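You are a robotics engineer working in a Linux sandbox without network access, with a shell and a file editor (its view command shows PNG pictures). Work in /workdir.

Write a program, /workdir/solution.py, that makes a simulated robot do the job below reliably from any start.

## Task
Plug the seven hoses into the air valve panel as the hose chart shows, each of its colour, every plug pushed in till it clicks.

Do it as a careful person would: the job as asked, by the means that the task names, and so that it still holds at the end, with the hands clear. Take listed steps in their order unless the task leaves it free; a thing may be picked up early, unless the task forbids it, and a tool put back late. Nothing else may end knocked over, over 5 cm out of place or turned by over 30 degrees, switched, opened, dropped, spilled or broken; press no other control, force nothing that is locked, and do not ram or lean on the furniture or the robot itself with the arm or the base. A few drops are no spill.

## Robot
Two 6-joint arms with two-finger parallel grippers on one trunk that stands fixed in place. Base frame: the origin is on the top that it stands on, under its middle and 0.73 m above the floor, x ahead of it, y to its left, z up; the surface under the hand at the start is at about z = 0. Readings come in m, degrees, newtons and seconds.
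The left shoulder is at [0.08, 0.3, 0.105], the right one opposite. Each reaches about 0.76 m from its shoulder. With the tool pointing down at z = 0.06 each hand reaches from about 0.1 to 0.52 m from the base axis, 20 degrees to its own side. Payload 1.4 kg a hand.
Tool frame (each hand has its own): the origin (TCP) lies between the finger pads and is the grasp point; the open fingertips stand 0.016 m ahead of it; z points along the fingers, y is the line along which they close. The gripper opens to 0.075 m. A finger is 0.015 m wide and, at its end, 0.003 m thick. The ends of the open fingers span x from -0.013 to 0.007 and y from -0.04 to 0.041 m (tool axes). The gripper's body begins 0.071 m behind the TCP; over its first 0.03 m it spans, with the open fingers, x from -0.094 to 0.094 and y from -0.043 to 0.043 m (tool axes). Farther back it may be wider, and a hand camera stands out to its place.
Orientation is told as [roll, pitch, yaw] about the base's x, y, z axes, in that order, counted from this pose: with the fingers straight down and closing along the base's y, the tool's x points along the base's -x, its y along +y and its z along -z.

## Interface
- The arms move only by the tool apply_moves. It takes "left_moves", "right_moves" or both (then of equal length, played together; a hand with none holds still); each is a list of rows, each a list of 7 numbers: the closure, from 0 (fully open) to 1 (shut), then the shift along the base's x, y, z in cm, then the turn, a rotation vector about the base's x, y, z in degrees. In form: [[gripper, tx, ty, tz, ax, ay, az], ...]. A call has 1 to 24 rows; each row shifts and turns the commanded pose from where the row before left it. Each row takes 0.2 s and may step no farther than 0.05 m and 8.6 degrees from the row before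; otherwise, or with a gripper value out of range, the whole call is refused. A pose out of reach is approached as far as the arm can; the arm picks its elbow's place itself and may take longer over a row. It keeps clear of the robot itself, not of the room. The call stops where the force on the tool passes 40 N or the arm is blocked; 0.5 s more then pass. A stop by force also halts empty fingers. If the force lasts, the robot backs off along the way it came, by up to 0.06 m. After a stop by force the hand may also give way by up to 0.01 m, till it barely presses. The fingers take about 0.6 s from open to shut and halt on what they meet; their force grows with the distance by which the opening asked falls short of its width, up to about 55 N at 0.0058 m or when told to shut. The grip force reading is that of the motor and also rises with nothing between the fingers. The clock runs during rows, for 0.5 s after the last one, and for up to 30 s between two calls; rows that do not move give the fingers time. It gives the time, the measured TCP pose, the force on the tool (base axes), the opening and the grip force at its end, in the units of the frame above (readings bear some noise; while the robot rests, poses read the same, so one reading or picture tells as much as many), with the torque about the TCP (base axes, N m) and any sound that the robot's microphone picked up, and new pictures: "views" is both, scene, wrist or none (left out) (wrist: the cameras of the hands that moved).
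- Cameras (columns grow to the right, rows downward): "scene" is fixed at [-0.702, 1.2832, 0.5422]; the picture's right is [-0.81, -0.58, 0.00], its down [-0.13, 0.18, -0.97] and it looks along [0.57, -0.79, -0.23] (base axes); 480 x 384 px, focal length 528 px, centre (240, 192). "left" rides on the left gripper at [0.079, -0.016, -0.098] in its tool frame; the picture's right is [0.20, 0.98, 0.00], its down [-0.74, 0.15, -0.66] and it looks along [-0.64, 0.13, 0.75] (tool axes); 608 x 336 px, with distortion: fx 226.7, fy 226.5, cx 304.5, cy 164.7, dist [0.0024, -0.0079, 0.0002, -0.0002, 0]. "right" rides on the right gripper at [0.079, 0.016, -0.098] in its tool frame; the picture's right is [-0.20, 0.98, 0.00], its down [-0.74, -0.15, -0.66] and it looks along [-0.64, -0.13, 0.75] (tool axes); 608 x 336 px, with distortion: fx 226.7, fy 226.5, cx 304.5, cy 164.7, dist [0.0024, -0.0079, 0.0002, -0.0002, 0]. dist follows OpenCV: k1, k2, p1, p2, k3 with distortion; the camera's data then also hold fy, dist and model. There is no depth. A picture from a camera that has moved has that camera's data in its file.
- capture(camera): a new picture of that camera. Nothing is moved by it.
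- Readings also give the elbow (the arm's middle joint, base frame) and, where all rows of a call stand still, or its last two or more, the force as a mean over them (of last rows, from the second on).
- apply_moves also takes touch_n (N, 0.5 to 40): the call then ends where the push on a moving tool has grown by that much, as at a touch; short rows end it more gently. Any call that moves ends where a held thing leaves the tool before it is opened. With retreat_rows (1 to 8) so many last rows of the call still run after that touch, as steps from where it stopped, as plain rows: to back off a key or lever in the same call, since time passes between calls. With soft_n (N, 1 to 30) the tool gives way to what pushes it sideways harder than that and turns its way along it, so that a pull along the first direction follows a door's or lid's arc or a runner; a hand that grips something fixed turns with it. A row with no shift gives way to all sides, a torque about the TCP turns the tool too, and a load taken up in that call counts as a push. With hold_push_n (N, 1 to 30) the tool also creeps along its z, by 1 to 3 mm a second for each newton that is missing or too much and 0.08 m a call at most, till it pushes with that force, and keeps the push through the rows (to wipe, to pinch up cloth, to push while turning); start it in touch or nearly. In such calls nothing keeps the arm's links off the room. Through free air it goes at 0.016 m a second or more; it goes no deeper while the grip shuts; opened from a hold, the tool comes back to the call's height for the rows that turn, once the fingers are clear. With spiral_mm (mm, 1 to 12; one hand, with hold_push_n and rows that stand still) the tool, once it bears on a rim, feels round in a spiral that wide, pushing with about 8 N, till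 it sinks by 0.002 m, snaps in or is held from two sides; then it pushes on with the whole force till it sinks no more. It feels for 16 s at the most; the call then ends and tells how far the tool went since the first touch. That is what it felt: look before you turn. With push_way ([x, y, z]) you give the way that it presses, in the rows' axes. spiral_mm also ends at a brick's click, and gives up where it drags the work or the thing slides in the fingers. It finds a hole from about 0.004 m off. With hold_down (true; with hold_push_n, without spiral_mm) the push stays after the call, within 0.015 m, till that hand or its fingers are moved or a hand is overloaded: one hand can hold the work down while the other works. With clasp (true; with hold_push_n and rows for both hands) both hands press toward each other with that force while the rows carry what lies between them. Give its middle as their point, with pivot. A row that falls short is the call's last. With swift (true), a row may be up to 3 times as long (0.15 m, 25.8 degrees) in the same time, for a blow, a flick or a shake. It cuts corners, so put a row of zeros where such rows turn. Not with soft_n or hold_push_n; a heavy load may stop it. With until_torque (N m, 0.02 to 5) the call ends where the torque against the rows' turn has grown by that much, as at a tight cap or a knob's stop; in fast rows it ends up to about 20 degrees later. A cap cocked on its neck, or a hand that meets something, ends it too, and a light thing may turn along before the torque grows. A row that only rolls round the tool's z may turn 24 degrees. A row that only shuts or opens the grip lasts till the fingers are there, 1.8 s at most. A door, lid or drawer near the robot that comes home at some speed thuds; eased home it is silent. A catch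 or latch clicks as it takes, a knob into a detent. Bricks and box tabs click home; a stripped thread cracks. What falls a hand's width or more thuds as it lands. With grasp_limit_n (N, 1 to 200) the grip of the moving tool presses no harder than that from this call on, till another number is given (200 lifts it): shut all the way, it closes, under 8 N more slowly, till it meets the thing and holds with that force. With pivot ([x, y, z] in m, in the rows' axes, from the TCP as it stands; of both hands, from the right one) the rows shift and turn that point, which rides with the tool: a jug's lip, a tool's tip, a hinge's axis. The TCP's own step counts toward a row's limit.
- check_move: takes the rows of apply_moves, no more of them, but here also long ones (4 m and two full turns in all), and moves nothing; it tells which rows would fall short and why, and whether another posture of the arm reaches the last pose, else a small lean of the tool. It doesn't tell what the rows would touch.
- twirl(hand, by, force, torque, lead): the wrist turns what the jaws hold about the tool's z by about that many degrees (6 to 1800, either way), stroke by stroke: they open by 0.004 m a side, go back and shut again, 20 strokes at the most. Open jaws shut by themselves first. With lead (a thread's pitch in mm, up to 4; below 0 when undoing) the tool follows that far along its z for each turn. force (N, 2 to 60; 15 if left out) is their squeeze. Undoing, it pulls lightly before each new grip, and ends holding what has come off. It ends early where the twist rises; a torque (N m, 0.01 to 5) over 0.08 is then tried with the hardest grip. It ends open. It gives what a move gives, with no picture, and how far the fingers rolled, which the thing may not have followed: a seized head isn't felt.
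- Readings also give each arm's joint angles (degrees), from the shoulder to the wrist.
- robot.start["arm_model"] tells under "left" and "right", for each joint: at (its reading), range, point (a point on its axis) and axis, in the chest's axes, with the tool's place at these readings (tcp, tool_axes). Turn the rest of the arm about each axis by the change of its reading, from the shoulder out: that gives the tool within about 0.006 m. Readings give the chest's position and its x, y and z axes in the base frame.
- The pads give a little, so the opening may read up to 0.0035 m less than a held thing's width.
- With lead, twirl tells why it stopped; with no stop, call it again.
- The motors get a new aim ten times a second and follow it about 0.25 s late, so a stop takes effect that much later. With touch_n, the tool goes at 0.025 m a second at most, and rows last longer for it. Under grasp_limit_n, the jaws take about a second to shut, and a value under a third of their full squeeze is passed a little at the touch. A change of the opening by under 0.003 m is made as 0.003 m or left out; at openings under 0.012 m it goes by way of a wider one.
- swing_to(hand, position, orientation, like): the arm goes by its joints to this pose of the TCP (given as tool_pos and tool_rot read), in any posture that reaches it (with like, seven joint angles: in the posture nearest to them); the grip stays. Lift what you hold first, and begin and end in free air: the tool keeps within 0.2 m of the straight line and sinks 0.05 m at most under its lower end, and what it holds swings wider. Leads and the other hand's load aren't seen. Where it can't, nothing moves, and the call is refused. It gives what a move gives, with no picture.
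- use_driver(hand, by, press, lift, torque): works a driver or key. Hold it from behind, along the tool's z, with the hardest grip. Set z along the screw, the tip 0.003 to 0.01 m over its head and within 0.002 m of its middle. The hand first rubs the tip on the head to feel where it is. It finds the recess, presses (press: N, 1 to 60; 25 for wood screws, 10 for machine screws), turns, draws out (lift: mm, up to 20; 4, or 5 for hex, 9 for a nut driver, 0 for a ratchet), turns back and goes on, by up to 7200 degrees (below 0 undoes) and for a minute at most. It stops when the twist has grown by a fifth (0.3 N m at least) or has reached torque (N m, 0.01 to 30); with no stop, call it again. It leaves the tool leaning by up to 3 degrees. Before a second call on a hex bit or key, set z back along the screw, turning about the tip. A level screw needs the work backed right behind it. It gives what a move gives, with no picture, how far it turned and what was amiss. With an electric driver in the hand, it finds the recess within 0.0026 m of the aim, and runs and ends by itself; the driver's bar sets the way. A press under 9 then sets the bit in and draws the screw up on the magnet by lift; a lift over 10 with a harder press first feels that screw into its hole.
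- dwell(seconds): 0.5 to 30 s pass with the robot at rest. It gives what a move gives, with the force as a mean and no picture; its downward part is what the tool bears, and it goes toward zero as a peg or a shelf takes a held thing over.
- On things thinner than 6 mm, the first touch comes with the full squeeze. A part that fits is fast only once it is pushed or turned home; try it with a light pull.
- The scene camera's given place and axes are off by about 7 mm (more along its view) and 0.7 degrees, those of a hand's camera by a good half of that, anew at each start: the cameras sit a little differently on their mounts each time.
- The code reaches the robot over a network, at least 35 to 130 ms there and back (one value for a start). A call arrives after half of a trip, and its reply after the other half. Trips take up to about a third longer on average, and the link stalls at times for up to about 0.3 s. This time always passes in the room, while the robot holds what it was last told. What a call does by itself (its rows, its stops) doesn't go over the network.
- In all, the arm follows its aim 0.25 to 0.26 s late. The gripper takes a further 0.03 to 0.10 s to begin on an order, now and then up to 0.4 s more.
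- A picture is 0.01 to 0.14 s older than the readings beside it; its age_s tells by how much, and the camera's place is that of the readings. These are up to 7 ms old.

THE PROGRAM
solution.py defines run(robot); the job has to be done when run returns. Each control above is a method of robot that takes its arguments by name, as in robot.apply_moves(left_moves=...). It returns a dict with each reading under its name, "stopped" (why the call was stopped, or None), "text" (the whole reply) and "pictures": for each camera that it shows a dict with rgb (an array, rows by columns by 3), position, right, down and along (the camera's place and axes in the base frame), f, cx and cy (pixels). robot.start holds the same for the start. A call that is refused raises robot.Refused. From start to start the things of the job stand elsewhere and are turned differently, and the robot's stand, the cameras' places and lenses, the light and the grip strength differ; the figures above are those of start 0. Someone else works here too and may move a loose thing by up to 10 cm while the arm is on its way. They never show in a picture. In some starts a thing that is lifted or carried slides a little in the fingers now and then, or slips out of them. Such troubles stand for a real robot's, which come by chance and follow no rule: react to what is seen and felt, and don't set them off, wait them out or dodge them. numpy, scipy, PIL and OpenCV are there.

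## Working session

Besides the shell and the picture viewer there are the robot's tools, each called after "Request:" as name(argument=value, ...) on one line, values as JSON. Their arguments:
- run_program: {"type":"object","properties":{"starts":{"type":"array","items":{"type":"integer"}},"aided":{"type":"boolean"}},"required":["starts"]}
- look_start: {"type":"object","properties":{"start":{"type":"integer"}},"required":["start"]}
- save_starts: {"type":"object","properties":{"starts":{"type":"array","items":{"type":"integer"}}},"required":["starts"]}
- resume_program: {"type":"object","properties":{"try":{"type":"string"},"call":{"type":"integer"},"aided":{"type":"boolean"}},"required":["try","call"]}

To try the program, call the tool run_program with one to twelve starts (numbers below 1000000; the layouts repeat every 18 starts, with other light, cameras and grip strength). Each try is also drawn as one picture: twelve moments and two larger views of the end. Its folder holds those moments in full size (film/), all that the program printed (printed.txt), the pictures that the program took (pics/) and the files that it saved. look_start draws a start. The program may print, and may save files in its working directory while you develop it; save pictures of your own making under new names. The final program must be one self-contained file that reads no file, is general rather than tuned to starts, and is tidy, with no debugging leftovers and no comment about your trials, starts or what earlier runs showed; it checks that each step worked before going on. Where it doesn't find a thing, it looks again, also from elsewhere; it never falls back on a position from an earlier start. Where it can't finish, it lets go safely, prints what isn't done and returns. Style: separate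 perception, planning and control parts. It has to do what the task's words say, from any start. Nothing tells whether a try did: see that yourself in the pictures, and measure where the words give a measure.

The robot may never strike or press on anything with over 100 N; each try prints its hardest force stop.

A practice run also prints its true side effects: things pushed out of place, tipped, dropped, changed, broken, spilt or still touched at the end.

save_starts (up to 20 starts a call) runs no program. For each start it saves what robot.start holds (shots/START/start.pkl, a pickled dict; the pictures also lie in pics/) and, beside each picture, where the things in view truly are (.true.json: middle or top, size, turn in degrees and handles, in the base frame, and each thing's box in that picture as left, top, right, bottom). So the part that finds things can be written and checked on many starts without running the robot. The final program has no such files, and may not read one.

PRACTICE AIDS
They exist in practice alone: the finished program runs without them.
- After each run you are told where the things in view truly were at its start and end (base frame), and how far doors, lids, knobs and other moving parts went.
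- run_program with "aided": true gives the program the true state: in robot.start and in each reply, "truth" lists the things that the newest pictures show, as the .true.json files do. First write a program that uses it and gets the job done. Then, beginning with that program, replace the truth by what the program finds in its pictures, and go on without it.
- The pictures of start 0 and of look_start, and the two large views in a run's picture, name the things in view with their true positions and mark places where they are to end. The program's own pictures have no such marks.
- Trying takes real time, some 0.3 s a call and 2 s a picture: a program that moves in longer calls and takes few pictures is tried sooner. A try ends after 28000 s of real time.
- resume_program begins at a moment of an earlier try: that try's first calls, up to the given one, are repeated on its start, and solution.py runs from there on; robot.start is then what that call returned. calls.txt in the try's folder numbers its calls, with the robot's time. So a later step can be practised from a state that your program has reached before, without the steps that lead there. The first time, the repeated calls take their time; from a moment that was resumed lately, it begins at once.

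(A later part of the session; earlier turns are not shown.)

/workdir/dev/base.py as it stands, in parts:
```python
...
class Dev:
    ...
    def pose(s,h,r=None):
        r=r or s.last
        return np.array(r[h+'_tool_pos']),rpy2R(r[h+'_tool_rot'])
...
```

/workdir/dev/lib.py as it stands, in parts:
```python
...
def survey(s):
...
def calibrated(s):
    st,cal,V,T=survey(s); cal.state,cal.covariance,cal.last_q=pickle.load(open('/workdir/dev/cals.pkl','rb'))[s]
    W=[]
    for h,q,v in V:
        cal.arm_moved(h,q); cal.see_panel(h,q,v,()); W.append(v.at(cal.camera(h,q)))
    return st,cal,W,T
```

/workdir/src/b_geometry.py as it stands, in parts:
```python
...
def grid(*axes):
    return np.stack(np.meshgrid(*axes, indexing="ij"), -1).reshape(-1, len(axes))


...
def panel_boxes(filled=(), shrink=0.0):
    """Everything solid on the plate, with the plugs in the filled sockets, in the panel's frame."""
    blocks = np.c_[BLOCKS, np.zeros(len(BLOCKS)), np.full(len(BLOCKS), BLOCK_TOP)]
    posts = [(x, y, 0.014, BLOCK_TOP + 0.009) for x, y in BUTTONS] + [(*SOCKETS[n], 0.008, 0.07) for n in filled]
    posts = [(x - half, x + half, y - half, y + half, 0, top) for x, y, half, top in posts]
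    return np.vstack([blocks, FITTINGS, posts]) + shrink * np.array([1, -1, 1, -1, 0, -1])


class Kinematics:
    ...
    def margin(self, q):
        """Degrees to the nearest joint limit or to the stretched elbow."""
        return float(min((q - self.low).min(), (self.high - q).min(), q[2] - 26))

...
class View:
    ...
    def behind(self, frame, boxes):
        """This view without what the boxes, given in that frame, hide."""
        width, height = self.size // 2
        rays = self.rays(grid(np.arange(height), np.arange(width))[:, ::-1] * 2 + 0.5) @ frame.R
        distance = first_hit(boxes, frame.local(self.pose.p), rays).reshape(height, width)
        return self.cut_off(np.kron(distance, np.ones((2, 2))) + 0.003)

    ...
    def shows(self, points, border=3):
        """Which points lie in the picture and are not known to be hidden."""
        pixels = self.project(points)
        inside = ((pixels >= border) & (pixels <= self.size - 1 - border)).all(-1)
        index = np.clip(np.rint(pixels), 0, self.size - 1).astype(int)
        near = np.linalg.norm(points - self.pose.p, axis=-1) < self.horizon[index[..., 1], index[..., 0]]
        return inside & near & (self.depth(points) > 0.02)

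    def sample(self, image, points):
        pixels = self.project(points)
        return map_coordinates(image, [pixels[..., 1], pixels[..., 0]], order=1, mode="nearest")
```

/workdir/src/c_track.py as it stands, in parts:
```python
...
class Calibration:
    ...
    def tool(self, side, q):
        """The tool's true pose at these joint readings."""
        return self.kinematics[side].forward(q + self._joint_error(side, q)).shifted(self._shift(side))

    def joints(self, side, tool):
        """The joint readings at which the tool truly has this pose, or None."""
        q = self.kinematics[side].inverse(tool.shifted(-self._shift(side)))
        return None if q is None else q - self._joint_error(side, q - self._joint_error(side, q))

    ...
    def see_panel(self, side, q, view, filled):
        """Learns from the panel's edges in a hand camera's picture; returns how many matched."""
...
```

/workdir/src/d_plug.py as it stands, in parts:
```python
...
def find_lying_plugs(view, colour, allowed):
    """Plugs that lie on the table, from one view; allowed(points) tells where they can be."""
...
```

```bash
cd /workdir; cat dev/mk.sh dev/harness.py dev/xlib.py dev/lib.py; cat dev/x8.py dev/x11.py dev/x13.py; cat v/show.py
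```

```text
#!/bin/bash
# mk.sh experiment.py : build solution.py for an experiment
cd /workdir; cat src/*.py dev/harness.py dev/xlib.py "$@" > solution.py; python3 -c "import ast;ast.parse(open('/workdir/solution.py').read())"


# ---------------- dev harness ----------------
import pickle, time, traceback, os
np.set_printoptions(suppress=True, precision=2, linewidth=200)
def log(*a):
    with open('dev.txt','a') as f: print(*a,file=f)
class Spy:
    def __init__(s,robot,n0=0):
        s.r=robot; s.start=robot.start; s.Refused=robot.Refused; s.calls=[]; s.n=n0
    def __getattr__(s,name):
        if name.startswith('__'): raise AttributeError(name)
        f=getattr(s.r,name)
        def g(**k):
            r=f(**k); s.n+=1; s.calls.append((s.n,name,k,r))
            if r.get('stopped'): log('   [%d] STOP'%s.n,r['stopped'])
            for l in r['text'].split('\n'):
                if not l.startswith(('left_','right_','time_s','chest','left joints','right joints')) and name!='capture' and l.strip(): log('   [%d] >'%s.n,l[:300])
            return r
        return g
    def save(s): pickle.dump(s.calls,open('calls.pkl','wb'))
    def __reduce__(s): return (dict,())
def checkpoint(spy,name,state):
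    pickle.dump(state,open('ck_%s.pkl'%name,'wb')); log('== checkpoint',name,'call',spy.n)
def run(robot):
    spy=Spy(robot,globals().get('N0',0))
    try: main(spy)
    except Exception: log(traceback.format_exc()); print(traceback.format_exc()[-600:])
    finally: spy.save()
import sys, types
def _register():
    m=types.ModuleType('<run_path>'); m.__dict__.update(globals()); sys.modules['<run_path>']=m
_run=run
def run(robot): _register(); _run(robot)
def restore(robot,path):
    state=pickle.load(open('/workdir/runs/'+path,'rb'))
    for arm in (state[1].values() if isinstance(state,tuple) else state.arms.values()): arm.robot=robot; arm._read(robot.start); arm.load=getattr(arm,'load',np.zeros(6)); arm.goal=getattr(arm,'goal',arm.q)
    return state

def grasp_R(a,b,phi):
    a=unit(np.asarray(a,float)); b=unit(b-a*(a@b)); y=np.cross(b,a); c,s=math.cos(phi),math.sin(phi)
    return np.column_stack([c*a-s*b,y,s*a+c*b])
def lean(h_deg,tilt):
    return Rotation.from_euler('yz',[-tilt,h_deg],degrees=True).as_matrix()@np.diag([-1.,1,-1])
def setup(robot,panel):
    st=robot.start
    kin={h:Kinematics(h,st['arm_model'][h],st['chest position']) for h in SIDES}
    mounts={h:read_pose(st,h).inverse()@View(st['pictures'][h]).pose for h in SIDES}
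    cal=Calibration(kin,mounts); cal.state[:3]=panel
    arms={h:Arm(robot,h,cal) for h in SIDES}
    for h in SIDES: log('fingers',cal.see_fingers(h,View(st['pictures'][h]),arms[h].width))
    return cal,arms
def jgo(arm,pose,**k):
    q=arm.calibration.joints(arm.side,pose); assert arm.kinematics.margin(q)>2,('margin',q)
    n=max(2,int(np.abs(q-arm.q).max()/5)+1)
    arm.follow([arm.q+(q-arm.q)*t/n for t in range(1,n+1)],**k); rep(arm,pose,'jgo')
def lgo(arm,pose,step=0.03,**k):
    P=line(arm.tool,pose,step); m=min(arm.kinematics.margin(arm.calibration.joints(arm.side,p)) for p in P); assert m>2,('margin',m)
    s=arm.move(P,**k); rep(arm,pose,'lgo'); return s
def rep(arm,pose,tag):
    q=arm.calibration.joints(arm.side,pose)
    log('[%d]'%arm.robot.n,tag,arm.side,'err mm',(arm.tool.p-pose.p)*1000,'dq',arm.q-q,'F',arm.force,'w',arm.width)
def settle(arm,pose,tol=0.0005,n=4):
    for _ in range(n):
        if np.linalg.norm(arm.tool.p-pose.p)<tol: break
        arm.move([pose]); rep(arm,pose,'settle')
def seepanel(arm,filled=()):
    v=arm.look(); n=arm.calibration.see_panel(arm.side,arm.q,v,filled)
    log('[%d]'%arm.robot.n,'panel',arm.side,n,arm.calibration.state[:3]*1000)
    return v.at(arm.calibration.camera(arm.side,arm.q))
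def truth(arm,name='plug'):
    return [(t['name'],np.array(t['centre']),t.get('tilt')) for t in arm.robot.calls[-1][3].get('truth',[]) if name in t['name']]
def push_q(arm,q,point,F):
    T,at,ax=arm.kinematics.chain(q)
    return q+(np.cross(ax,point-at)@F)/arm.STIFFNESS
def rawq(arm,q_from,q_to,n=1,hold=0,**k):
    rows=[]; a=arm.kinematics.forward(q_from)
    for t in range(1,n+1):
        P=arm.kinematics.forward(q_from+(q_to-q_from)*t/n); tw=a.twist_to(P); rows.append([arm.closure,*(tw[:3]*100),*np.degrees(tw[3:])]); a=P
    return arm.send(rows+arm.still(hold),**k)
def fitheld(arm,colour,held,spread=(0.002,0.001,0.002,0.02,0.1,0.3),reaches=(6,4,3,2,2)):
    v=arm.look(); v.blocked=gripper_mask(v.at(arm.calibration.mount(arm.side)),arm.side,arm.width,1)
    p,share,cov=fit_plug([v],colour,arm.tool@held,spread,reaches); h=arm.tool.inverse()@p
    log('[%d]'%arm.robot.n,'held',h.p*1000,'phi %.1f'%math.degrees(math.atan2(h.R[2,2],h.R[0,2])),h.R[1,2].round(2),'share %.2f'%share,'w',arm.width,arm.reply[arm.side+'_grasp_force'])
    return h
def held_at(p,phi):
    a=np.array([math.cos(phi),0,math.sin(phi)]); y=np.array([0,1.,0]); return Pose(np.array(p,float),np.column_stack([np.cross(y,a),y,a]))
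def tplug(arm,colour,off=(0.007,0.001,0)):
    r=arm.robot.calls[-1][3]; T=arm.tool
    P=[t for t in r['truth'] if t['name']==colour+' hose plug']
    if not P: return
    t=min(P,key=lambda t:np.linalg.norm(np.array(t['centre'])-T.p))
    log('      truth',t['centre'],'tilt',t['tilt'],'in tool',T.local(np.array(t['centre'])+off)*1000,'lean',round(math.degrees(math.acos(-T.R[2,2])),1),'F',arm.reply.get(arm.side+'_mean force'),'w',arm.width,arm.reply[arm.side+'_grasp_force'])
import pickle,glob,sys,time,json
exec(''.join(open(f).read() for f in sorted(glob.glob('/workdir/src/[a-z]_*.py'))))
np.set_printoptions(suppress=True,precision=2,linewidth=170)
def rq(r,h): return np.delete(np.array(r[h+'_joint angles']),2)
def rpose(r,h): return Pose(np.array(r[h+'_tool_pos']),Rotation.from_euler('xyz',r[h+'_tool_rot'],degrees=True).as_matrix()@np.diag([-1.,1,-1]))
import types
_m=types.ModuleType('<run_path>'); _m.__dict__.update(globals()); sys.modules['<run_path>']=_m
def loadck(p): return pickle.load(open('/workdir/runs/'+p,'rb'))
def calls(run): return {c[0]:c for c in pickle.load(open(f'/workdir/runs/{run}/calls.pkl','rb'))}
def zoom(view,centre,half,sc,marks=(),flip=True):
    "crop around a 3D point; marks = list of (points3d, bgr)"
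    c=np.rint(view.project(centre)).astype(int); hw,hh=(half,half) if np.isscalar(half) else half
    M=np.array([[sc,0,-(c[0]-hw)*sc+(sc-1)/2],[0,sc,-(c[1]-hh)*sc+(sc-1)/2]],float)
    im=cv2.warpAffine(np.ascontiguousarray(view.rgb[...,::-1]),M,(int(2*hw*sc),int(2*hh*sc)),flags=cv2.INTER_CUBIC)
    for pts,col in marks:
        for p in view.project(np.atleast_2d(pts)):
            q=M@np.r_[p,1]; cv2.circle(im,(int(round(q[0])),int(round(q[1]))),1,col,-1)
    return im[::-1,::-1].copy() if flip else im
def plugpts(view,P):
    pts=plug_outline(view,P)[0]
    ring=np.array([heading(a) for a in np.arange(12)*np.pi/6])*STEM_RADIUS+UP*STEM_END
    return P.apply(np.vstack([pts,ring]))
def held_at(p,phi):
    a=np.array([math.cos(phi),0,math.sin(phi)]); y=np.array([0,1.,0]); return Pose(np.array(p,float),np.column_stack([np.cross(y,a),y,a]))
def survey(s):
    st,o=pickle.load(open(glob.glob(f'/workdir/runs/0[12][019]_start{s}/survey.pkl')[0],'rb'))
    kin={h:Kinematics(h,st['arm_model'][h],st['chest position']) for h in SIDES}
    mounts={h:read_pose(st,h).inverse()@View(st['pictures'][h]).pose for h in SIDES}
    cal=Calibration(kin,mounts)
    for h in SIDES: assert cal.see_fingers(h,View(st['pictures'][h]),0.075)
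    V=[];T={}
    for h,q,w,pic,tr in o:
        v=View(pic); v=v.cut_off(gripper_horizon(v.at(cal.mount(h)),h,w)); V.append((h,q,v))
        for t in tr: T[(t['name'],tuple(np.round(t['centre'],2)))]=t
    return st,cal,V,list(T.values())
def calibrated(s):
    st,cal,V,T=survey(s); cal.state,cal.covariance,cal.last_q=pickle.load(open('/workdir/dev/cals.pkl','rb'))[s]
    W=[]
    for h,q,v in V:
        cal.arm_moved(h,q); cal.see_panel(h,q,v,()); W.append(v.at(cal.camera(h,q)))
    return st,cal,W,T
N0=25
def main(robot):
    cal,arms,held=restore(robot,'013_start2/ck_a.pkl'); L,R=arms['left'],arms['right']
    E=np.array([0.001,0,0.0105])
    W=cal.panel.apply([-0.1049,0.0,0]); b=cal.panel.R[:,0]
    def at(ang,gap,tilt=0,up=0):
        Rm=lean(math.degrees(math.atan2(b[1],b[0])),tilt); a=b*math.cos(ang)-UP*math.sin(ang)
        tip=W-b*(gap+max(0.003*math.sin(ang),0.0068*math.sin(ang)-0.014*math.cos(ang)))+UP*(0.003*math.cos(ang)+up+0.013)
        return Pose(tip-a*0.0384-Rm@E,Rm),a,tip
    A=math.radians(25)
    lgo(L,L.tool.shifted(UP*0.02)); lgo(L,at(A,0.006)[0]); L.look(); tplug(L,'blue')
    first=True
    for seg in ([(25,0.003,0),(25,0,1.5),(25,0,2.5)],[(a,0,2.5) for a in (30,35,40)],[(a,0,2.5) for a in (45,50,55)],[(a,0,2.5) for a in (60,65,70)],[(a,0,2.5) for a in (75,80,85,90)],[(90,0,3.5)]):
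        Q,Ld=[],[]
        for ang,gap,f in seg:
            T,a,tip=at(math.radians(ang),gap,(ang-25)/6.5); q=cal.joints('left',T); Q.append(q); Ld.append(L.load_for(q,tip,b*f))
        L.follow(Q,Ld,touching=not first); first=False; rep(L,T,'arc %d'%ang); L.look(); tplug(L,'blue')
    L.follow([L.q,cal.joints('left',L.tool.shifted(UP*0.02-b*0.01))],touching=True); L.look(); tplug(L,'blue')
    checkpoint(robot,'b',(cal,arms,held))
N0=51
def main(robot):
    cal,arms,held=restore(robot,'015_start2/ck_c.pkl'); L,R=arms['left'],arms['right']
    n=1; b=heading(math.radians(-25))
    cam=cal.mount('left').p; ray=unit(held.apply(UP*STEM_END)-cam)
    held=held.shifted(-ray*0.0038/abs((L.tool.R@ray)[2]))
    def S(): return cal.panel.apply(np.r_[SOCKETS[n],COLLAR_TOP])
    def at(h,off=(0,0)):
        P=Pose(S()+UP*(h+STEM_END)+np.r_[off,0]*MM,np.column_stack([-b,np.cross(-UP,-b),-UP])); return P@held.inverse()
    def tip(): return (L.tool@held).apply(UP*STEM_END)
    def say(t): log('[%d]'%robot.n,t,'t',L.reply['time_s'],'tip',(tip()-S())*1000,'axis',(L.tool@held).R[:,2],'F',L.reply.get('left_mean force',L.force),L.reply['left_moment'],'w',L.width)
    for off in ((1.5,0),(0,1.5),(1,0),(0,-1),(-0.7,0),(0,0)):
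        L.move([at(0.005,off)]); L.move([at(0.002,off)]); say('above %s'%(off,))
        first=True
        for h,f in ((0,0),(-0.002,0),(-0.004,0.5)):
            q=cal.joints('left',at(h,off)); L.follow([q],[L.load_for(q,S(),-UP*f)],touching=not first); first=False; say('  h %g f %g'%(h,f))
        seepanel(L); say('   seen'); tplug(L,'blue')
        if off!=(0,0): L.follow([cal.joints('left',at(0.002,off))],touching=True)
    checkpoint(robot,'c',(cal,arms,held))
    for h,f in ((-0.006,1),(-0.008,2),(-0.009,4),(-0.010,7),(-0.011,10),(-0.012,13),(-0.013,16),(-0.014,19)):
        q=cal.joints('left',at(h)); L.follow([q],[L.load_for(q,S(),-UP*f)],touching=True); say('h %g f %g'%(h,f)); L.look(); tplug(L,'blue')
    L.follow([L.q],touching=True); say('relax')
    L.grip(0.025); lgo(L,L.tool.shifted(UP*0.07)); L.look(); tplug(L,'blue'); log(truth(L)[:3])
    checkpoint(robot,'d',(cal,arms,held))
def main(robot):
    cal,arms=setup(robot,(0.36,0,0))
    out=[]
    for h in SIDES:
        arm=arms[h]; K=arm.kinematics
        for sw,r,z in ((0,0.32,0.14),(-35,0.32,0.14),(-65,0.29,0.14),(-70,0.16,0.135),(-20,0.16,0.135),(30,0.16,0.135),(80,0.16,0.135),(70,0.3,0.14),(35,0.32,0.14)):
            a=sw*K.sign; P=Pose(np.r_[K.base[:2],z]+r*heading(math.radians(a)),lean(a,0))
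            q=K.inverse(P); n=max(2,int(np.abs(q-arm.q).max()/7)+1)
            arm.follow([arm.q+(q-arm.q)*t/n for t in range(1,n+1)]); log(h,sw,r,(arm.q-q),arm.reply['time_s'])
            c=robot.capture(camera=h)
            out.append((h,arm.q,arm.width,c['pictures'][h],c.get('truth')))
    pickle.dump((robot.start,out),open('survey.pkl','wb'))
    robot.calls.clear()
import cv2,numpy as np,sys
# usage: show.py out ncols scale files...   (wrist pictures are turned upright)
out,nc,sc=sys.argv[1],int(sys.argv[2]),float(sys.argv[3])
ims=[]
for f in sys.argv[4:]:
    crop=None
    if ':' in f: f,c=f.split(':'); crop=list(map(int,c.split(',')))
    im=cv2.imread(f)
    if crop: im=im[crop[1]:crop[3],crop[0]:crop[2]]
    if 'scene' not in f and ('left' in f or 'right' in f): im=im[::-1,::-1]
    im=cv2.resize(im,None,fx=sc,fy=sc,interpolation=cv2.INTER_CUBIC if sc>1 else cv2.INTER_AREA)
    cv2.putText(im,f.split('/')[-1][:-4],(3,12),0,0.45,(0,255,0),1)
    ims.append(im)
h=max(i.shape[0] for i in ims); w=max(i.shape[1] for i in ims)
ims=[np.pad(i,((0,h-i.shape[0]),(0,w-i.shape[1]),(0,0))) for i in ims]
while len(ims)%nc: ims.append(np.zeros_like(ims[0]))
cv2.imwrite(out,np.vstack([np.hstack(ims[k:k+nc]) for k in range(0,len(ims),nc)]))
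```

```bash
cd /workdir; cat dev/t2.py dev/t4.py dev/t9.py dev/x7.py dev/x12.py; ls runs; ls start0/pics
```

```text
exec(open('dev/lib.py').read())
import os
first=pickle.load(open('dev/first.pkl','rb')) if os.path.exists('dev/first.pkl') else {}
out={}
for s in range(18):
    st,cal,V,T=survey(s); t=time.time()
    F=first.setdefault(s,None) or [search_panel(v.at(cal.camera(h,q))) for h,q,v in V]; first[s]=F
    order=np.argsort([-f[0] for f in F]); t1=time.time()-t
    cal.place_panel(F[order[0]][1]); N=[]; D=[]
    for k in order:
        h,q,v=V[k]; cal.arm_moved(h,q); c0=cal.panel.inverse()@cal.camera(h,q); N.append(cal.see_panel(h,q,v,())); c1=cal.panel.inverse()@cal.camera(h,q)
        if N[-1]: D.append(round(np.linalg.norm(c0.local(np.zeros(3))-c1.local(np.zeros(3)))*1000,1))
    o=[]
    for h in SIDES:
        x=cal.state[cal._span(h)]; K=cal.kinematics[h]; q=K.inverse(Pose(np.array([0.397,0.294*K.sign,0.12]),np.diag([-1.,1,-1])))
        o.append('%s %s'%((x[cal.SHIFT]*1000).round(0),((cal.tool(h,q).p-K.forward(q).p-x[cal.SHIFT]-x[cal.DRIFT])*1000).round(0)))
    print(s,np.array(D),' | '.join(o),round(math.degrees(cal.state[2]),1))
    out[s]=cal
pickle.dump(first,open('dev/first.pkl','wb'))
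pickle.dump({s:(c.state,c.covariance,c.last_q) for s,c in out.items()},open('dev/cals.pkl','wb'))
exec(open('dev/lib.py').read())
out={}
for s in map(int,sys.argv[1:]):
    st,cal,W,T=calibrated(s); t=time.time()
    TP=[(t['name'].split()[0],np.array(t['centre'])) for t in T if 'plug' in t['name']]
    def allowed(p):
        l=cal.panel.local(p); return (box_distance(l,np.r_[PLATE,-1,1][None])[:,0]>0)&(p[:,0]>0)&~((l[:,0]>0.17)&(l[:,1]<0.19)&(l[:,1]>-0.26))
    hits={k:[] for k in range(len(TP))}; false=[]
    for i,v in enumerate(W):
        for c in COLOURS:
            for p in find_lying_plugs(v,c,allowed):
                d=[np.linalg.norm(p.pose.p-x) if cc==c else 9 for cc,x in TP]; k=int(np.argmin(d))
                if d[k]<0.022: hits[k].append((np.linalg.norm(p.pose.p-v.pose.p),p,p.pose.p-TP[k][1]))
                else: false.append((i,c,p.pose.p.round(3).tolist(),round(p.score,2)))
    print(s,len(TP),'n',[len(h) for h in hits.values()],'minscore %.2f'%min(max([x[1].score for x in h],default=0) for h in hits.values()),'err',[int(np.linalg.norm(min(h,key=lambda x:x[0])[2])*1000) if h else None for h in hits.values()],'flip',sum(any(x[1].axis@h[0][1].axis<0.9 for x in h) for h in hits.values()),'false',false,'%.1fs'%(time.time()-t))
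exec(open('dev/lib.py').read())
out={}
for s in range(18):
    st,cal,W,T=calibrated(s)
    def allowed(p):
        l=cal.panel.local(p); return (box_distance(l,np.r_[PLATE,-1,1][None])[:,0]>0)&(p[:,0]>0.03)
    P=[]
    for v in W:
        for c in COLOURS:
            for p in find_lying_plugs(v,c,allowed):
                if p.score>0.86: P.append((np.linalg.norm(p.pose.p-v.pose.p),p))
    keep=[]
    for d,p in sorted(P,key=lambda x:x[0]):
        if all(np.linalg.norm(p.pose.p-k.pose.p)>0.018 or k.colour!=p.colour for k in keep): keep.append(p)
    # green dot
    rays=[]
    for v in W:
        r,g,b=v.rgb.astype(float).transpose(2,0,1); m=((g>1.35*r+5)&(g>1.15*b)&~v.blocked).astype(np.uint8)
        n,lab,stats,cen=cv2.connectedComponentsWithStats(m)
        for k in range(1,n):
            x=cal.panel.local(v.on_level(cen[k],0.04))
            if stats[k,4]>40 and 0.15<x[0]<0.5 and abs(x[1])<0.35: rays.append((v.pose.p,v.rays(cen[k])))
    A=sum(np.eye(3)-np.outer(d,d) for o,d in rays); X=np.linalg.solve(A+1e-9*np.eye(3),sum((np.eye(3)-np.outer(d,d))@o for o,d in rays)) if len(rays)>1 else np.zeros(3)
    reds=sorted([cal.panel.local(p.pose.p)[:2].round(3).tolist() for p in keep if p.colour=='red'])
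    print(s,[sum(p.colour==c for p in keep) for c in COLOURS],cal.state[:2].round(3).tolist(),len(rays),(cal.panel.local(X)*1000).round(0),reds[2:])
    out[s]=[(p.colour,p.pose.p,p.pose.R) for p in keep]
pickle.dump(out,open('dev/plugs.pkl','wb'))
N0=13
def main(robot):
    cal,arms,_=restore(robot,'009_start2/ck_a.pkl'); L,R=arms['left'],arms['right']
    L.lead=np.array([-1,-1,1,-1,-1,-1])*L.FRICTION
    c=np.array([0.201,0.162,0.00635]); a=unit(np.array([0.095,-0.995,0]))
    phi=math.radians(155); E=np.array([0.001,0,0.0105])
    def tool_for(c,a,up=0.0):
        Rm=grasp_R(a,UP,phi); return Pose(c-a*BODY_HALF-Rm@E+UP*up,Rm)
    L.closure=1-0.03/0.075
    jgo(L,tool_for(c,a,0.06)); 
    v=L.look(); plug=plug_pose(c,a)
    plug,share,cov=fit_plug([v],'blue',plug,[0.001,0.01,0.01,0.2,0.02,0.5],(12,8,5,3,2)); log('plug',plug.p*1000,plug.R[:,2],share)
    c=plug.p; a=unit(plug.R[:,2]*[1,1,0])
    T=tool_for(c,a,0.018); lgo(L,T); v=L.look()
    p2,share,cov=fit_plug([v],'blue',plug,[0.001,0.003,0.003,0.1,0.02,0.5]); log('plug',p2.p*1000,p2.R[:,2],share)
    T=tool_for(c,a,-0.008); lgo(L,T,step=0.004,touch_n=3,rest=0); log('tcp',L.tool.p*1000,'E in tool',L.tool.local(c-a*BODY_HALF)*1000)
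    L.grip(0.0,grasp_limit_n=5); log('w',L.width,L.reply['left_grasp_force'],L.force)
    held=held_at(E+BODY_HALF*np.array([math.cos(phi),0,math.sin(phi)]),phi)
    lgo(L,L.tool.shifted(UP*0.06)); fitheld(L,'blue',held); tplug(L,'blue')
    W=cal.panel.apply([PLATE[0],0.02,0]); b=cal.panel.R[:,0]
    def at(ang,gap,tilt=0,up=0):
        Rm=lean(math.degrees(math.atan2(b[1],b[0])),tilt); a=b*math.cos(ang)-UP*math.sin(ang)
        tip=W-b*0.003*math.sin(ang)+UP*(0.003*math.cos(ang)+up)
        return Pose(tip-a*(0.0384+gap)-Rm@E,Rm),a,tip
    A=math.radians(25)
    jgo(L,at(A,0.012,0,0.03)[0]); seepanel(L); lgo(L,at(A,0.008)[0]); L.look(); tplug(L,'blue')
    checkpoint(robot,'a',(cal,arms,held))
    first=True
    for seg in ([(25,0.004,0),(25,0,1.5),(25,0,3)],[(a,0,3) for a in (30,35,40,45)],[(a,0,3) for a in (50,55,60,65)],[(a,0,3) for a in (70,75,80,85,90)],[(90,-0.002,5),(90,-0.004,7)],[(90,-0.006,9)],[(90,-0.008,11)]):
        Q,Ld=[],[]
        for ang,gap,f in seg:
            T,a,tip=at(math.radians(ang),gap,(ang-25)/6.5); q=cal.joints('left',T); Q.append(q); Ld.append(L.load_for(q,tip,a*f))
        L.follow(Q,Ld,touching=not first); first=False; rep(L,T,'arc %d'%ang); L.look(); tplug(L,'blue')
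    L.follow([L.q,cal.joints('left',L.tool.shifted(UP*0.02-b*0.005))],touching=True); L.look(); tplug(L,'blue')
    checkpoint(robot,'b',(cal,arms,held))
N0=112
def main(robot):
    cal,arms,held=restore(robot,'017_start2/ck_d.pkl'); L,R=arms['left'],arms['right']
    L.grip(0.075)
    lgo(L,L.tool.shifted(UP*0.03))
    jgo(L,Pose(np.array([0.26,0.16,0.13]),lean(-80,25))); seepanel(L,(1,)); log(truth(L)[:2])
    jgo(L,Pose(np.array([0.22,0.12,0.15]),lean(-45,15))); seepanel(L,(1,))
    jgo(L,Pose(np.array([0.3,0.3,0.13]),lean(0,0)))
    jgo(R,Pose(np.array([0.3,-0.06,0.12]),lean(100,35))); seepanel(R,(1,))
    jgo(R,Pose(np.array([0.24,-0.03,0.15]),lean(40,15))); seepanel(R,(1,))
    checkpoint(robot,'e',(cal,arms,held))
002_start1
003_start2
004_start2
004_start20
005_start2
006_start2
007_start2
008_start2
009_start2
010_start2
011_start2
012_start2
013_start2
014_start2
015_start2
016_start2
017_start2
018_start2
019_start0
019_start16
020_start1
020_start10
020_start11
020_start12
020_start2
020_start3
020_start4
020_start5
020_start6
020_start7
020_start8
020_start9
021_start13
021_start14
021_start15
021_start17
000_left.json
000_left.png
000_right.json
000_right.png
000_scene.json
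000_scene.png
```

View /workdir/start0/pics/000_scene.png

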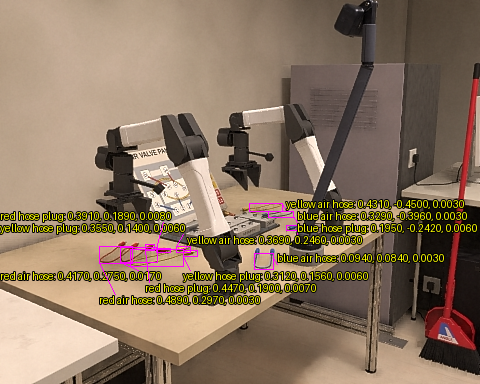

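```bash
cd /workdir; cat > dev/map.py <<'E'
exec(open('dev/lib.py').read())
ims=[]
for s in map(int,sys.argv[1:]):
    st,cal,W,T=calibrated(s)
    cell=0.0016
    G=grid(np.arange(0.66,-0.05,-cell),np.arange(0.62,-0.62,-cell),[0.006]); sh=(len(np.arange(0.66,-0.05,-cell)),-1)
    best=np.full(len(G),9.0); im=np.zeros((len(G),3))
    for v in W:
        ok=v.shows(G); r=G-v.pose.p; d=np.linalg.norm(r,axis=1); d=np.where(ok,d,9)
        m=d<best; best[m]=d[m]
        for c in range(3): im[m,2-c]=v.sample(v.rgb[...,c],G[m])
    im=im.reshape(sh[0],-1,3).astype(np.uint8).copy(); cv2.putText(im,str(s),(5,20),0,0.7,(0,255,0),2); ims.append(im)
while len(ims)%2: ims.append(ims[0]*0)
cv2.imwrite('v/a.png',np.vstack([np.hstack(ims[k:k+2]) for k in range(0,len(ims),2)]))
E
python3 dev/map.py 0 2 5 10 13 16
```

```text
(no output)
```

View /workdir/v/a.png

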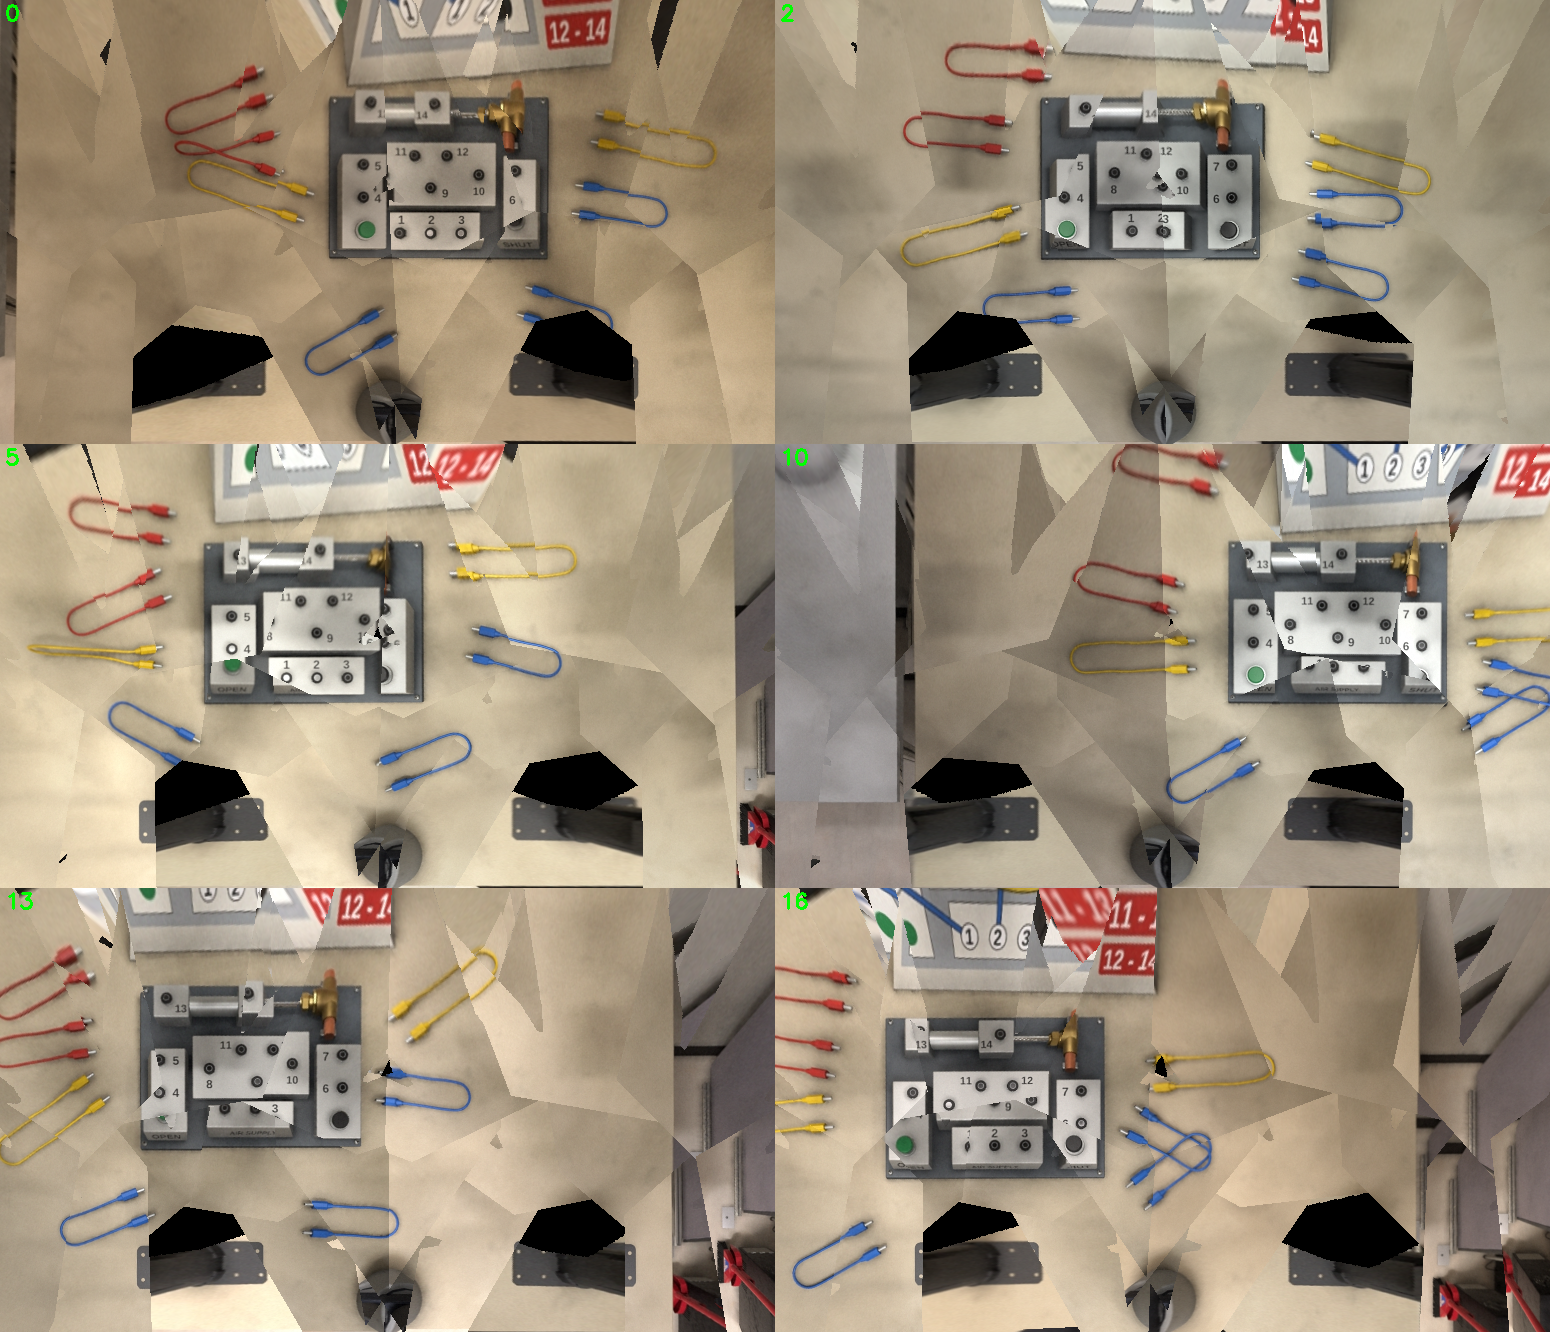

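```bash
cd /workdir; ls runs/018_start2 runs/018_start2/pics runs/017_start2/pics | head -80; cat runs/018_start2/dev.txt | head -30; tail -32 runs/017_start2/dev.txt
```

```text
runs/017_start2/pics:
067_left.json
067_left.png
074_left.json
074_left.png
082_left.json
082_left.png
090_left.json
090_left.png
098_left.json
098_left.png
106_left.json
106_left.png
115_left.json
115_left.png
117_left.json
117_left.png
119_left.json
119_left.png
121_left.json
121_left.png
123_left.json
123_left.png
126_left.json
126_left.png
128_left.json
128_left.png
130_left.json
130_left.png
132_left.json
132_left.png
137_left.json
137_left.png

runs/018_start2:
calls.pkl
calls.txt
ck_e.pkl
dev.txt
film
film.png
pics
printed.txt
solution.py

runs/018_start2/pics:
138_left.json
138_left.png
143_left.json
143_left.png
145_left.json
145_left.png
149_right.json
149_right.png
151_right.json
151_right.png
[114] lgo left err mm [ 0.95 -0.41  4.15] dq [-0.12 -0.58 -0.24 -0.2  -0.1   0.03] F [-2.3  2.  -2. ] w 0.075
[115] jgo left err mm [-0.12 -1.61 -0.56] dq [ 0.73 -0.2   0.3  -0.6   0.64  0.5 ] F [ 1.  -0.8  1.8] w 0.075
[116] panel left 289 [372.32  20.78  -2.67]
[('blue hose plug', array([0.24, 0.02, 0.02]), 9), ('blue hose plug', array([0.28, 0.06, 0.05]), 0)]
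[117] jgo left err mm [-1.31  0.31 -1.19] dq [ 0.01 -0.1   0.34 -0.06 -0.28 -0.1 ] F [-0.4  1.9 -1.7] w 0.075
[118] panel left 313 [372.35  20.85  -2.77]
[119] jgo left err mm [-1.45  1.77  1.19] dq [-0.29 -0.29  0.04  0.28  0.16 -0.12] F [-3.3  0.3 -2. ] w 0.075
[120] jgo right err mm [-3.49  0.39 -1.72] dq [ 0.51 -0.68  1.13 -0.83  0.3   0.68] F [-2.9 -0.8 -1.3] w 0.075
[121] panel right 265 [372.    20.54  -3.99]
[122] jgo right err mm [ 0.89 -0.98 -0.28] dq [-0.27  0.48 -0.52  0.59 -0.28 -0.75] F [-1.7 -2.3 -2.3] w 0.075
[123] panel right 316 [372.21  20.61  -3.28]
== checkpoint e call 123
[85]    seen t 92.4 tip [-0.39  0.13 -2.29] axis [ 0.  0. -1.] F [0.72, -1.06, 2.97] [0.06, -0.01, 0.02] w 0.0117
      truth [0.283, 0.062, 0.06] tilt 1 in tool [ 5.07  0.88 23.95] lean 9.9 F [0.72, -1.06, 2.97] w 0.0117 55.6
[88] above (0, 0) t 96.1 tip [-0.27  0.26 -1.01] axis [ 0.  0. -1.] F [1.55, -1.83, 0.62] [0.07, 0.02, 0.03] w 0.0117
[89]   h 0 f 0 t 97.4 tip [-1.56  1.31  0.13] axis [-0.01  0.   -1.  ] F [-0.95, 0.61, -1.42] [-0.03, -0.06, -0.02] w 0.0117
[90]   h -0.002 f 0 t 98.6 tip [-0.75 -0.04 -1.56] axis [-0. -0. -1.] F [-0.06, -0.49, 0.41] [0.06, -0.03, -0.06] w 0.0117
[91]   h -0.004 f 0.5 t 99.8 tip [-0.47 -0.17 -2.04] axis [-0. -0. -1.] F [0.5, -0.54, 1.84] [0.03, 0.0, -0.03] w 0.0117
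[92] panel left 291 [372.22  20.29  -2.3 ]
[92]    seen t 99.8 tip [-0.4   0.01 -1.82] axis [-0. -0. -1.] F [0.5, -0.54, 1.84] [0.03, 0.0, -0.03] w 0.0117
      truth [0.283, 0.062, 0.06] tilt 1 in tool [ 5.17  0.97 24.41] lean 9.9 F [0.5, -0.54, 1.84] w 0.0117 55.9
== checkpoint c call 92
[93] h -0.006 f 1 t 101.1 tip [-0.59  0.1  -2.82] axis [-0. -0. -1.] F [1.12, -0.59, 4.13] [0.09, 0.0, -0.05] w 0.0117
      truth [0.283, 0.062, 0.059] tilt 1 in tool [ 4.95  0.95 24.44] lean 9.9 F [1.12, -0.59, 4.13] w 0.0117 55.0
[95] h -0.008 f 2 t 102.4 tip [-0.28  0.2  -3.93] axis [-0. -0. -1.] F [0.96, -0.94, 6.31] [0.06, -0.01, 0.0] w 0.0117
      truth [0.283, 0.062, 0.058] tilt 1 in tool [ 5.18  0.75 24.3 ] lean 9.9 F [0.96, -0.94, 6.31] w 0.0117 55.5
[97] h -0.009 f 4 t 103.7 tip [-0.3   0.37 -6.82] axis [ 0. -0. -1.] F [0.97, -1.15, 6.71] [0.06, -0.02, -0.02] w 0.0117
      truth [0.283, 0.062, 0.055] tilt 1 in tool [ 5.1   0.59 24.42] lean 10.0 F [0.97, -1.15, 6.71] w 0.0117 55.2
[99] h -0.01 f 7 t 104.9 tip [-0.4   0.47 -7.22] axis [ 0. -0. -1.] F [-0.05, -0.49, 7.99] [0.04, 0.03, -0.01] w 0.0117
      truth [0.283, 0.062, 0.055] tilt 1 in tool [ 4.9   0.53 24.04] lean 10.0 F [-0.05, -0.49, 7.99] w 0.0117 56.1
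[101] h -0.011 f 10 t 106.2 tip [-0.54  0.77 -8.54] axis [-0.  0. -1.] F [0.03, -0.64, 12.39] [0.06, 0.0, -0.02] w 0.0117
      truth [0.283, 0.062, 0.054] tilt 1 in tool [ 4.65  0.34 23.77] lean 9.9 F [0.03, -0.64, 12.39] w 0.0117 55.2
[103] h -0.012 f 13 t 107.5 tip [-0.56  0.74 -9.93] axis [ 0.  0. -1.] F [0.65, -0.61, 16.9] [0.09, -0.1, -0.01] w 0.0117
      truth [0.283, 0.062, 0.053] tilt 1 in tool [ 4.54  0.38 23.39] lean 10.0 F [0.65, -0.61, 16.9] w 0.0117 55.6
   [105] > heard: snap
[105] h -0.013 f 16 t 108.7 tip [ -0.67   1.07 -14.07] axis [-0.  0. -1.] F [-0.14, -0.74, 17.46] [-0.01, -0.14, -0.06] w 0.0117
      truth [0.283, 0.062, 0.049] tilt 1 in tool [ 4.38  0.15 23.27] lean 9.8 F [-0.14, -0.74, 17.46] w 0.0117 55.1
[107] h -0.014 f 19 t 110.0 tip [ -0.74   1.31 -14.38] axis [-0.  0. -1.] F [-0.36, -0.42, 21.48] [-0.01, -0.11, -0.04] w 0.0117
      truth [0.283, 0.062, 0.049] tilt 1 in tool [ 4.22 -0.05 22.98] lean 9.7 F [-0.36, -0.42, 21.48] w 0.0117 55.9
[109] relax t 111.2 tip [ -0.45   1.18 -12.98] axis [-0. -0. -1.] F [-0.68, -0.56, 5.49] [-0.05, -0.11, -0.03] w 0.0117
[111] lgo left err mm [ 0.78  0.31 -4.08] dq [-0.12  0.43  0.4  -0.39 -0.02 -0.2 ] F [-1.5  2.1 -2.5] w 0.0246
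      truth [0.283, 0.062, 0.049] tilt 1 in tool [14.83 -3.95 89.18] lean 9.0 F [-1.1, 0.93, -1.44] w 0.0246 0.0
[('blue hose plug', array([0.24, 0.02, 0.02]), 4), ('blue hose plug', array([0.28, 0.06, 0.05]), 1), ('blue hose plug', array([ 0.21, -0.23,  0.01]), 90)]
== checkpoint d call 112
```

```bash
cd /workdir; python3 v/show.py v/a.png 2 1.3 runs/018_start2/pics/143_left.png runs/018_start2/pics/145_left.png runs/018_start2/pics/149_right.png runs/018_start2/pics/151_right.png runs/017_start2/pics/106_left.png runs/017_start2/pics/137_left.png
```

```text
(no output)
```

View /workdir/v/a.png

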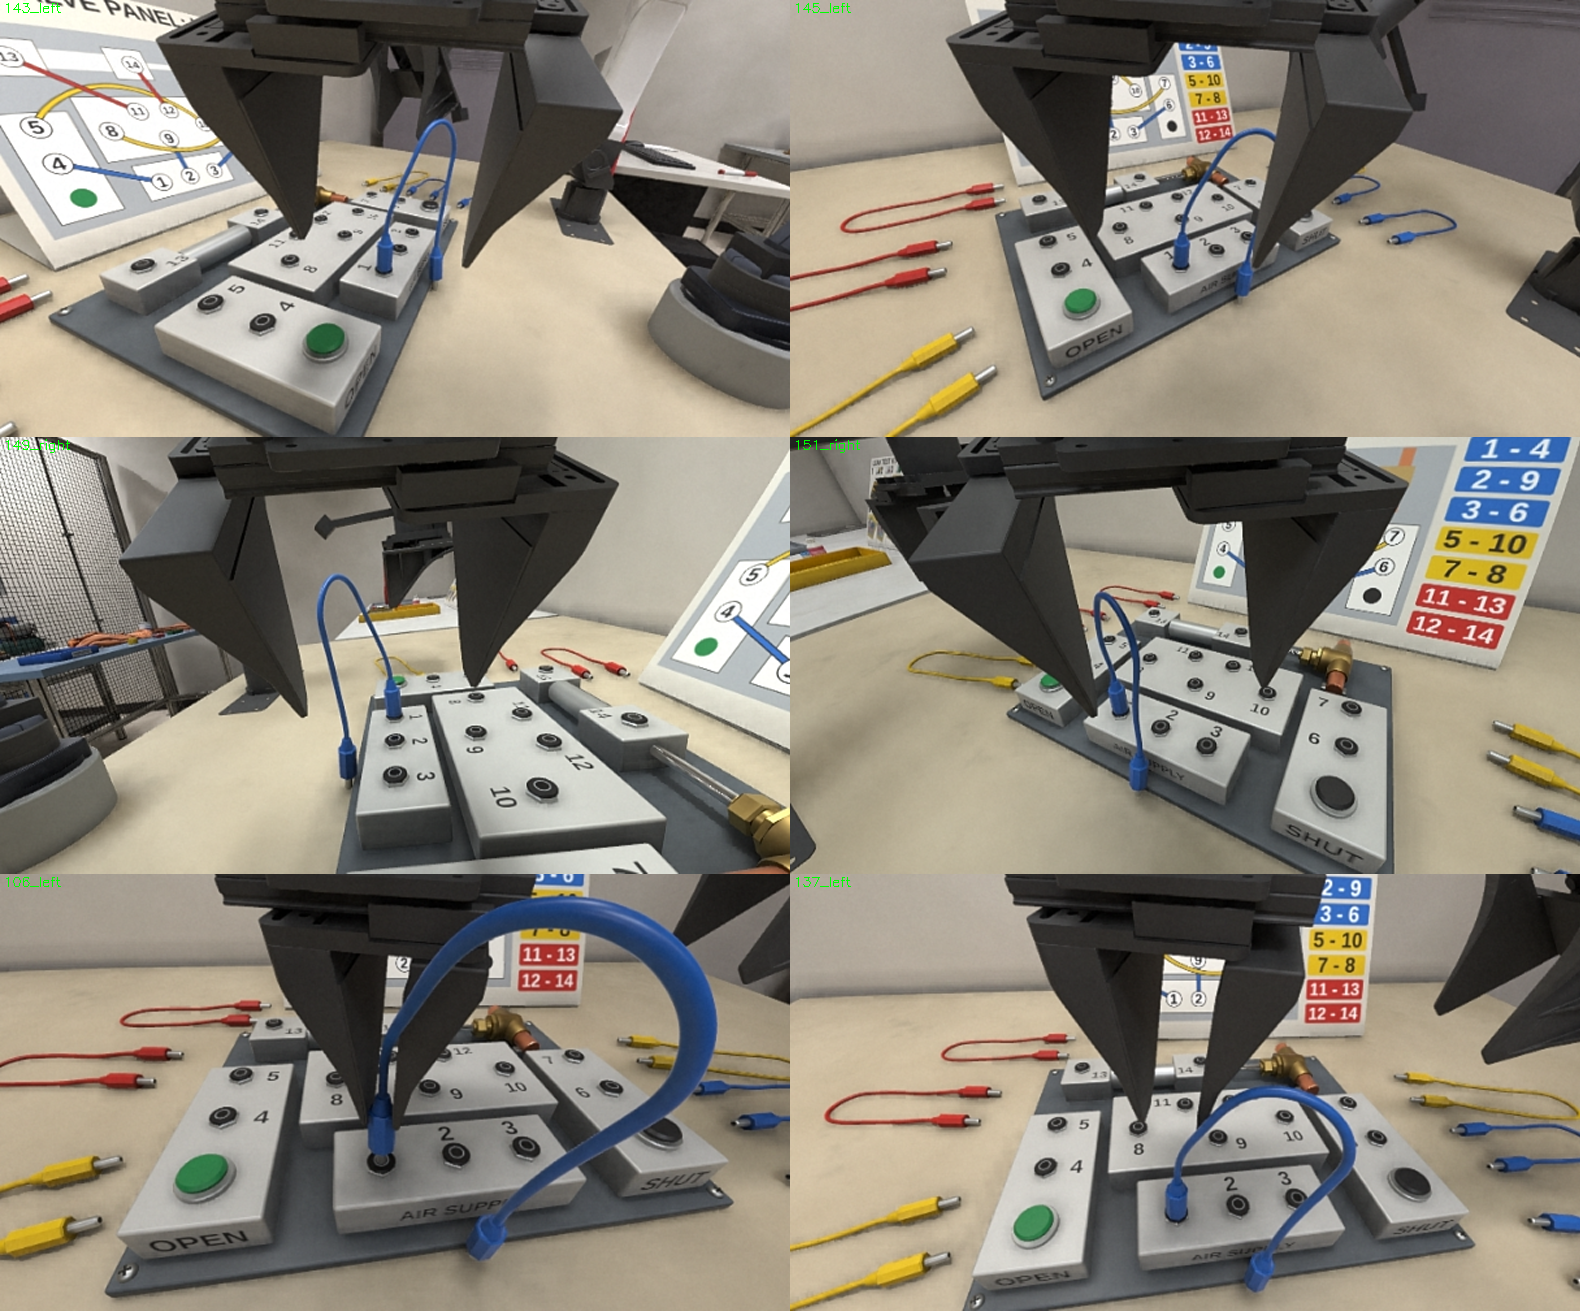

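```bash
cd /workdir; python3 - <<'E'
exec(open('dev/lib.py').read())
st,cal,W,T=calibrated(2)
K=cal.kinematics['left']; print(K.low,K.high,K.base)
for t in T[:20]: print(t)
t=time.time(); v=W[1].behind(cal.panel,panel_boxes()); print(time.time()-t)
t=time.time(); find_lying_plugs(v,'red',lambda p:p[:,0]>0); print(time.time()-t)
h,q,v=survey(2)[2][1]
t=time.time(); cal.see_panel(h,q,v,()); print(time.time()-t)
t=time.time(); [cal.joints('left',cal.tool(h,q)) for _ in range(100)]; print((time.time()-t)/100)
P=cal.tool(h,q)
t=time.time(); [cal.margin('left',P) for _ in range(100)]; print((time.time()-t)/100)
E
```

```text
[-148.  -88.    2.  -88.    2. -118.] [173. 118. 175.  88. 178. 118.] [0.06 0.3  0.1 ]
{'name': 'blue air hose', 'centre': [0.168, 0.238, 0.003], 'corners': [[0.149, 0.179, 0.006], [0.193, 0.182, 0.006], [0.184, 0.282, 0.002], [0.149, 0.279, 0.002]], 'top_z': 0.007}
{'name': 'blue hose plug', 'centre': [0.15, 0.158, 0.006], 'size': [0.013, 0.013, 0.046], 'yaw': 160.0, 'tilt': 90, 'foot_top_z': [0.0, 0.013]}
{'name': 'blue hose plug', 'centre': [0.195, 0.161, 0.006], 'size': [0.013, 0.013, 0.046], 'yaw': 164.0, 'tilt': 90, 'foot_top_z': [0.0, 0.013]}
{'name': 'blue air hose', 'centre': [0.213, -0.31, 0.003], 'corners': [[0.22, -0.354, 0.002], [0.248, -0.259, 0.006], [0.204, -0.249, 0.006], [0.187, -0.348, 0.002]], 'top_z': 0.007}
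{'name': 'blue hose plug', 'centre': [0.209, -0.228, 0.006], 'size': [0.013, 0.013, 0.046], 'yaw': 150.0, 'tilt': 90, 'foot_top_z': [0.0, 0.013]}
{'name': 'blue hose plug', 'centre': [0.253, -0.239, 0.006], 'size': [0.013, 0.013, 0.046], 'yaw': 138.0, 'tilt': 90, 'foot_top_z': [0.0, 0.013]}
{'name': 'blue air hose', 'centre': [0.33, -0.332, 0.003], 'corners': [[0.312, -0.374, 0.002], [0.345, -0.374, 0.002], [0.353, -0.275, 0.006], [0.308, -0.274, 0.006]], 'top_z': 0.007}
{'name': 'blue hose plug', 'centre': [0.309, -0.253, 0.006], 'size': [0.013, 0.013, 0.046], 'yaw': 162.0, 'tilt': 90, 'foot_top_z': [0.0, 0.013]}
{'name': 'blue hose plug', 'centre': [0.354, -0.254, 0.006], 'size': [0.013, 0.013, 0.046], 'yaw': 150.0, 'tilt': 90, 'foot_top_z': [0.0, 0.013]}
{'name': 'yellow air hose', 'centre': [0.277, 0.346, 0.003], 'corners': [[0.276, 0.26, 0.006], [0.319, 0.271, 0.006], [0.275, 0.416, 0.002], [0.243, 0.405, 0.002]], 'top_z': 0.007}
{'name': 'yellow hose plug', 'centre': [0.281, 0.24, 0.006], 'size': [0.013, 0.013, 0.046], 'yaw': 162.0, 'tilt': 90, 'foot_top_z': [0.0, 0.013]}
{'name': 'yellow hose plug', 'centre': [0.324, 0.251, 0.006], 'size': [0.013, 0.013, 0.046], 'yaw': 170.0, 'tilt': 90, 'foot_top_z': [0.0, 0.013]}
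{'name': 'yellow air hose', 'centre': [0.393, -0.353, 0.003], 'corners': [[0.39, -0.423, 0.002], [0.437, -0.279, 0.006], [0.393, -0.267, 0.006], [0.361, -0.415, 0.002]], 'top_z': 0.007}
{'name': 'yellow hose plug', 'centre': [0.399, -0.247, 0.006], 'size': [0.013, 0.013, 0.046], 'yaw': 136.0, 'tilt': 90, 'foot_top_z': [0.0, 0.013]}
{'name': 'yellow hose plug', 'centre': [0.442, -0.259, 0.006], 'size': [0.013, 0.013, 0.046], 'yaw': 138.0, 'tilt': 90, 'foot_top_z': [0.0, 0.013]}
{'name': 'red air hose', 'centre': [0.456, 0.354, 0.003], 'corners': [[0.469, 0.284, 0.006], [0.477, 0.404, 0.002], [0.444, 0.406, 0.002], [0.424, 0.289, 0.006]], 'top_z': 0.007}
0.11065053939819336
0.11604738235473633
0.022735595703125
0.00024878263473510743
2.4168491363525392e-05
```

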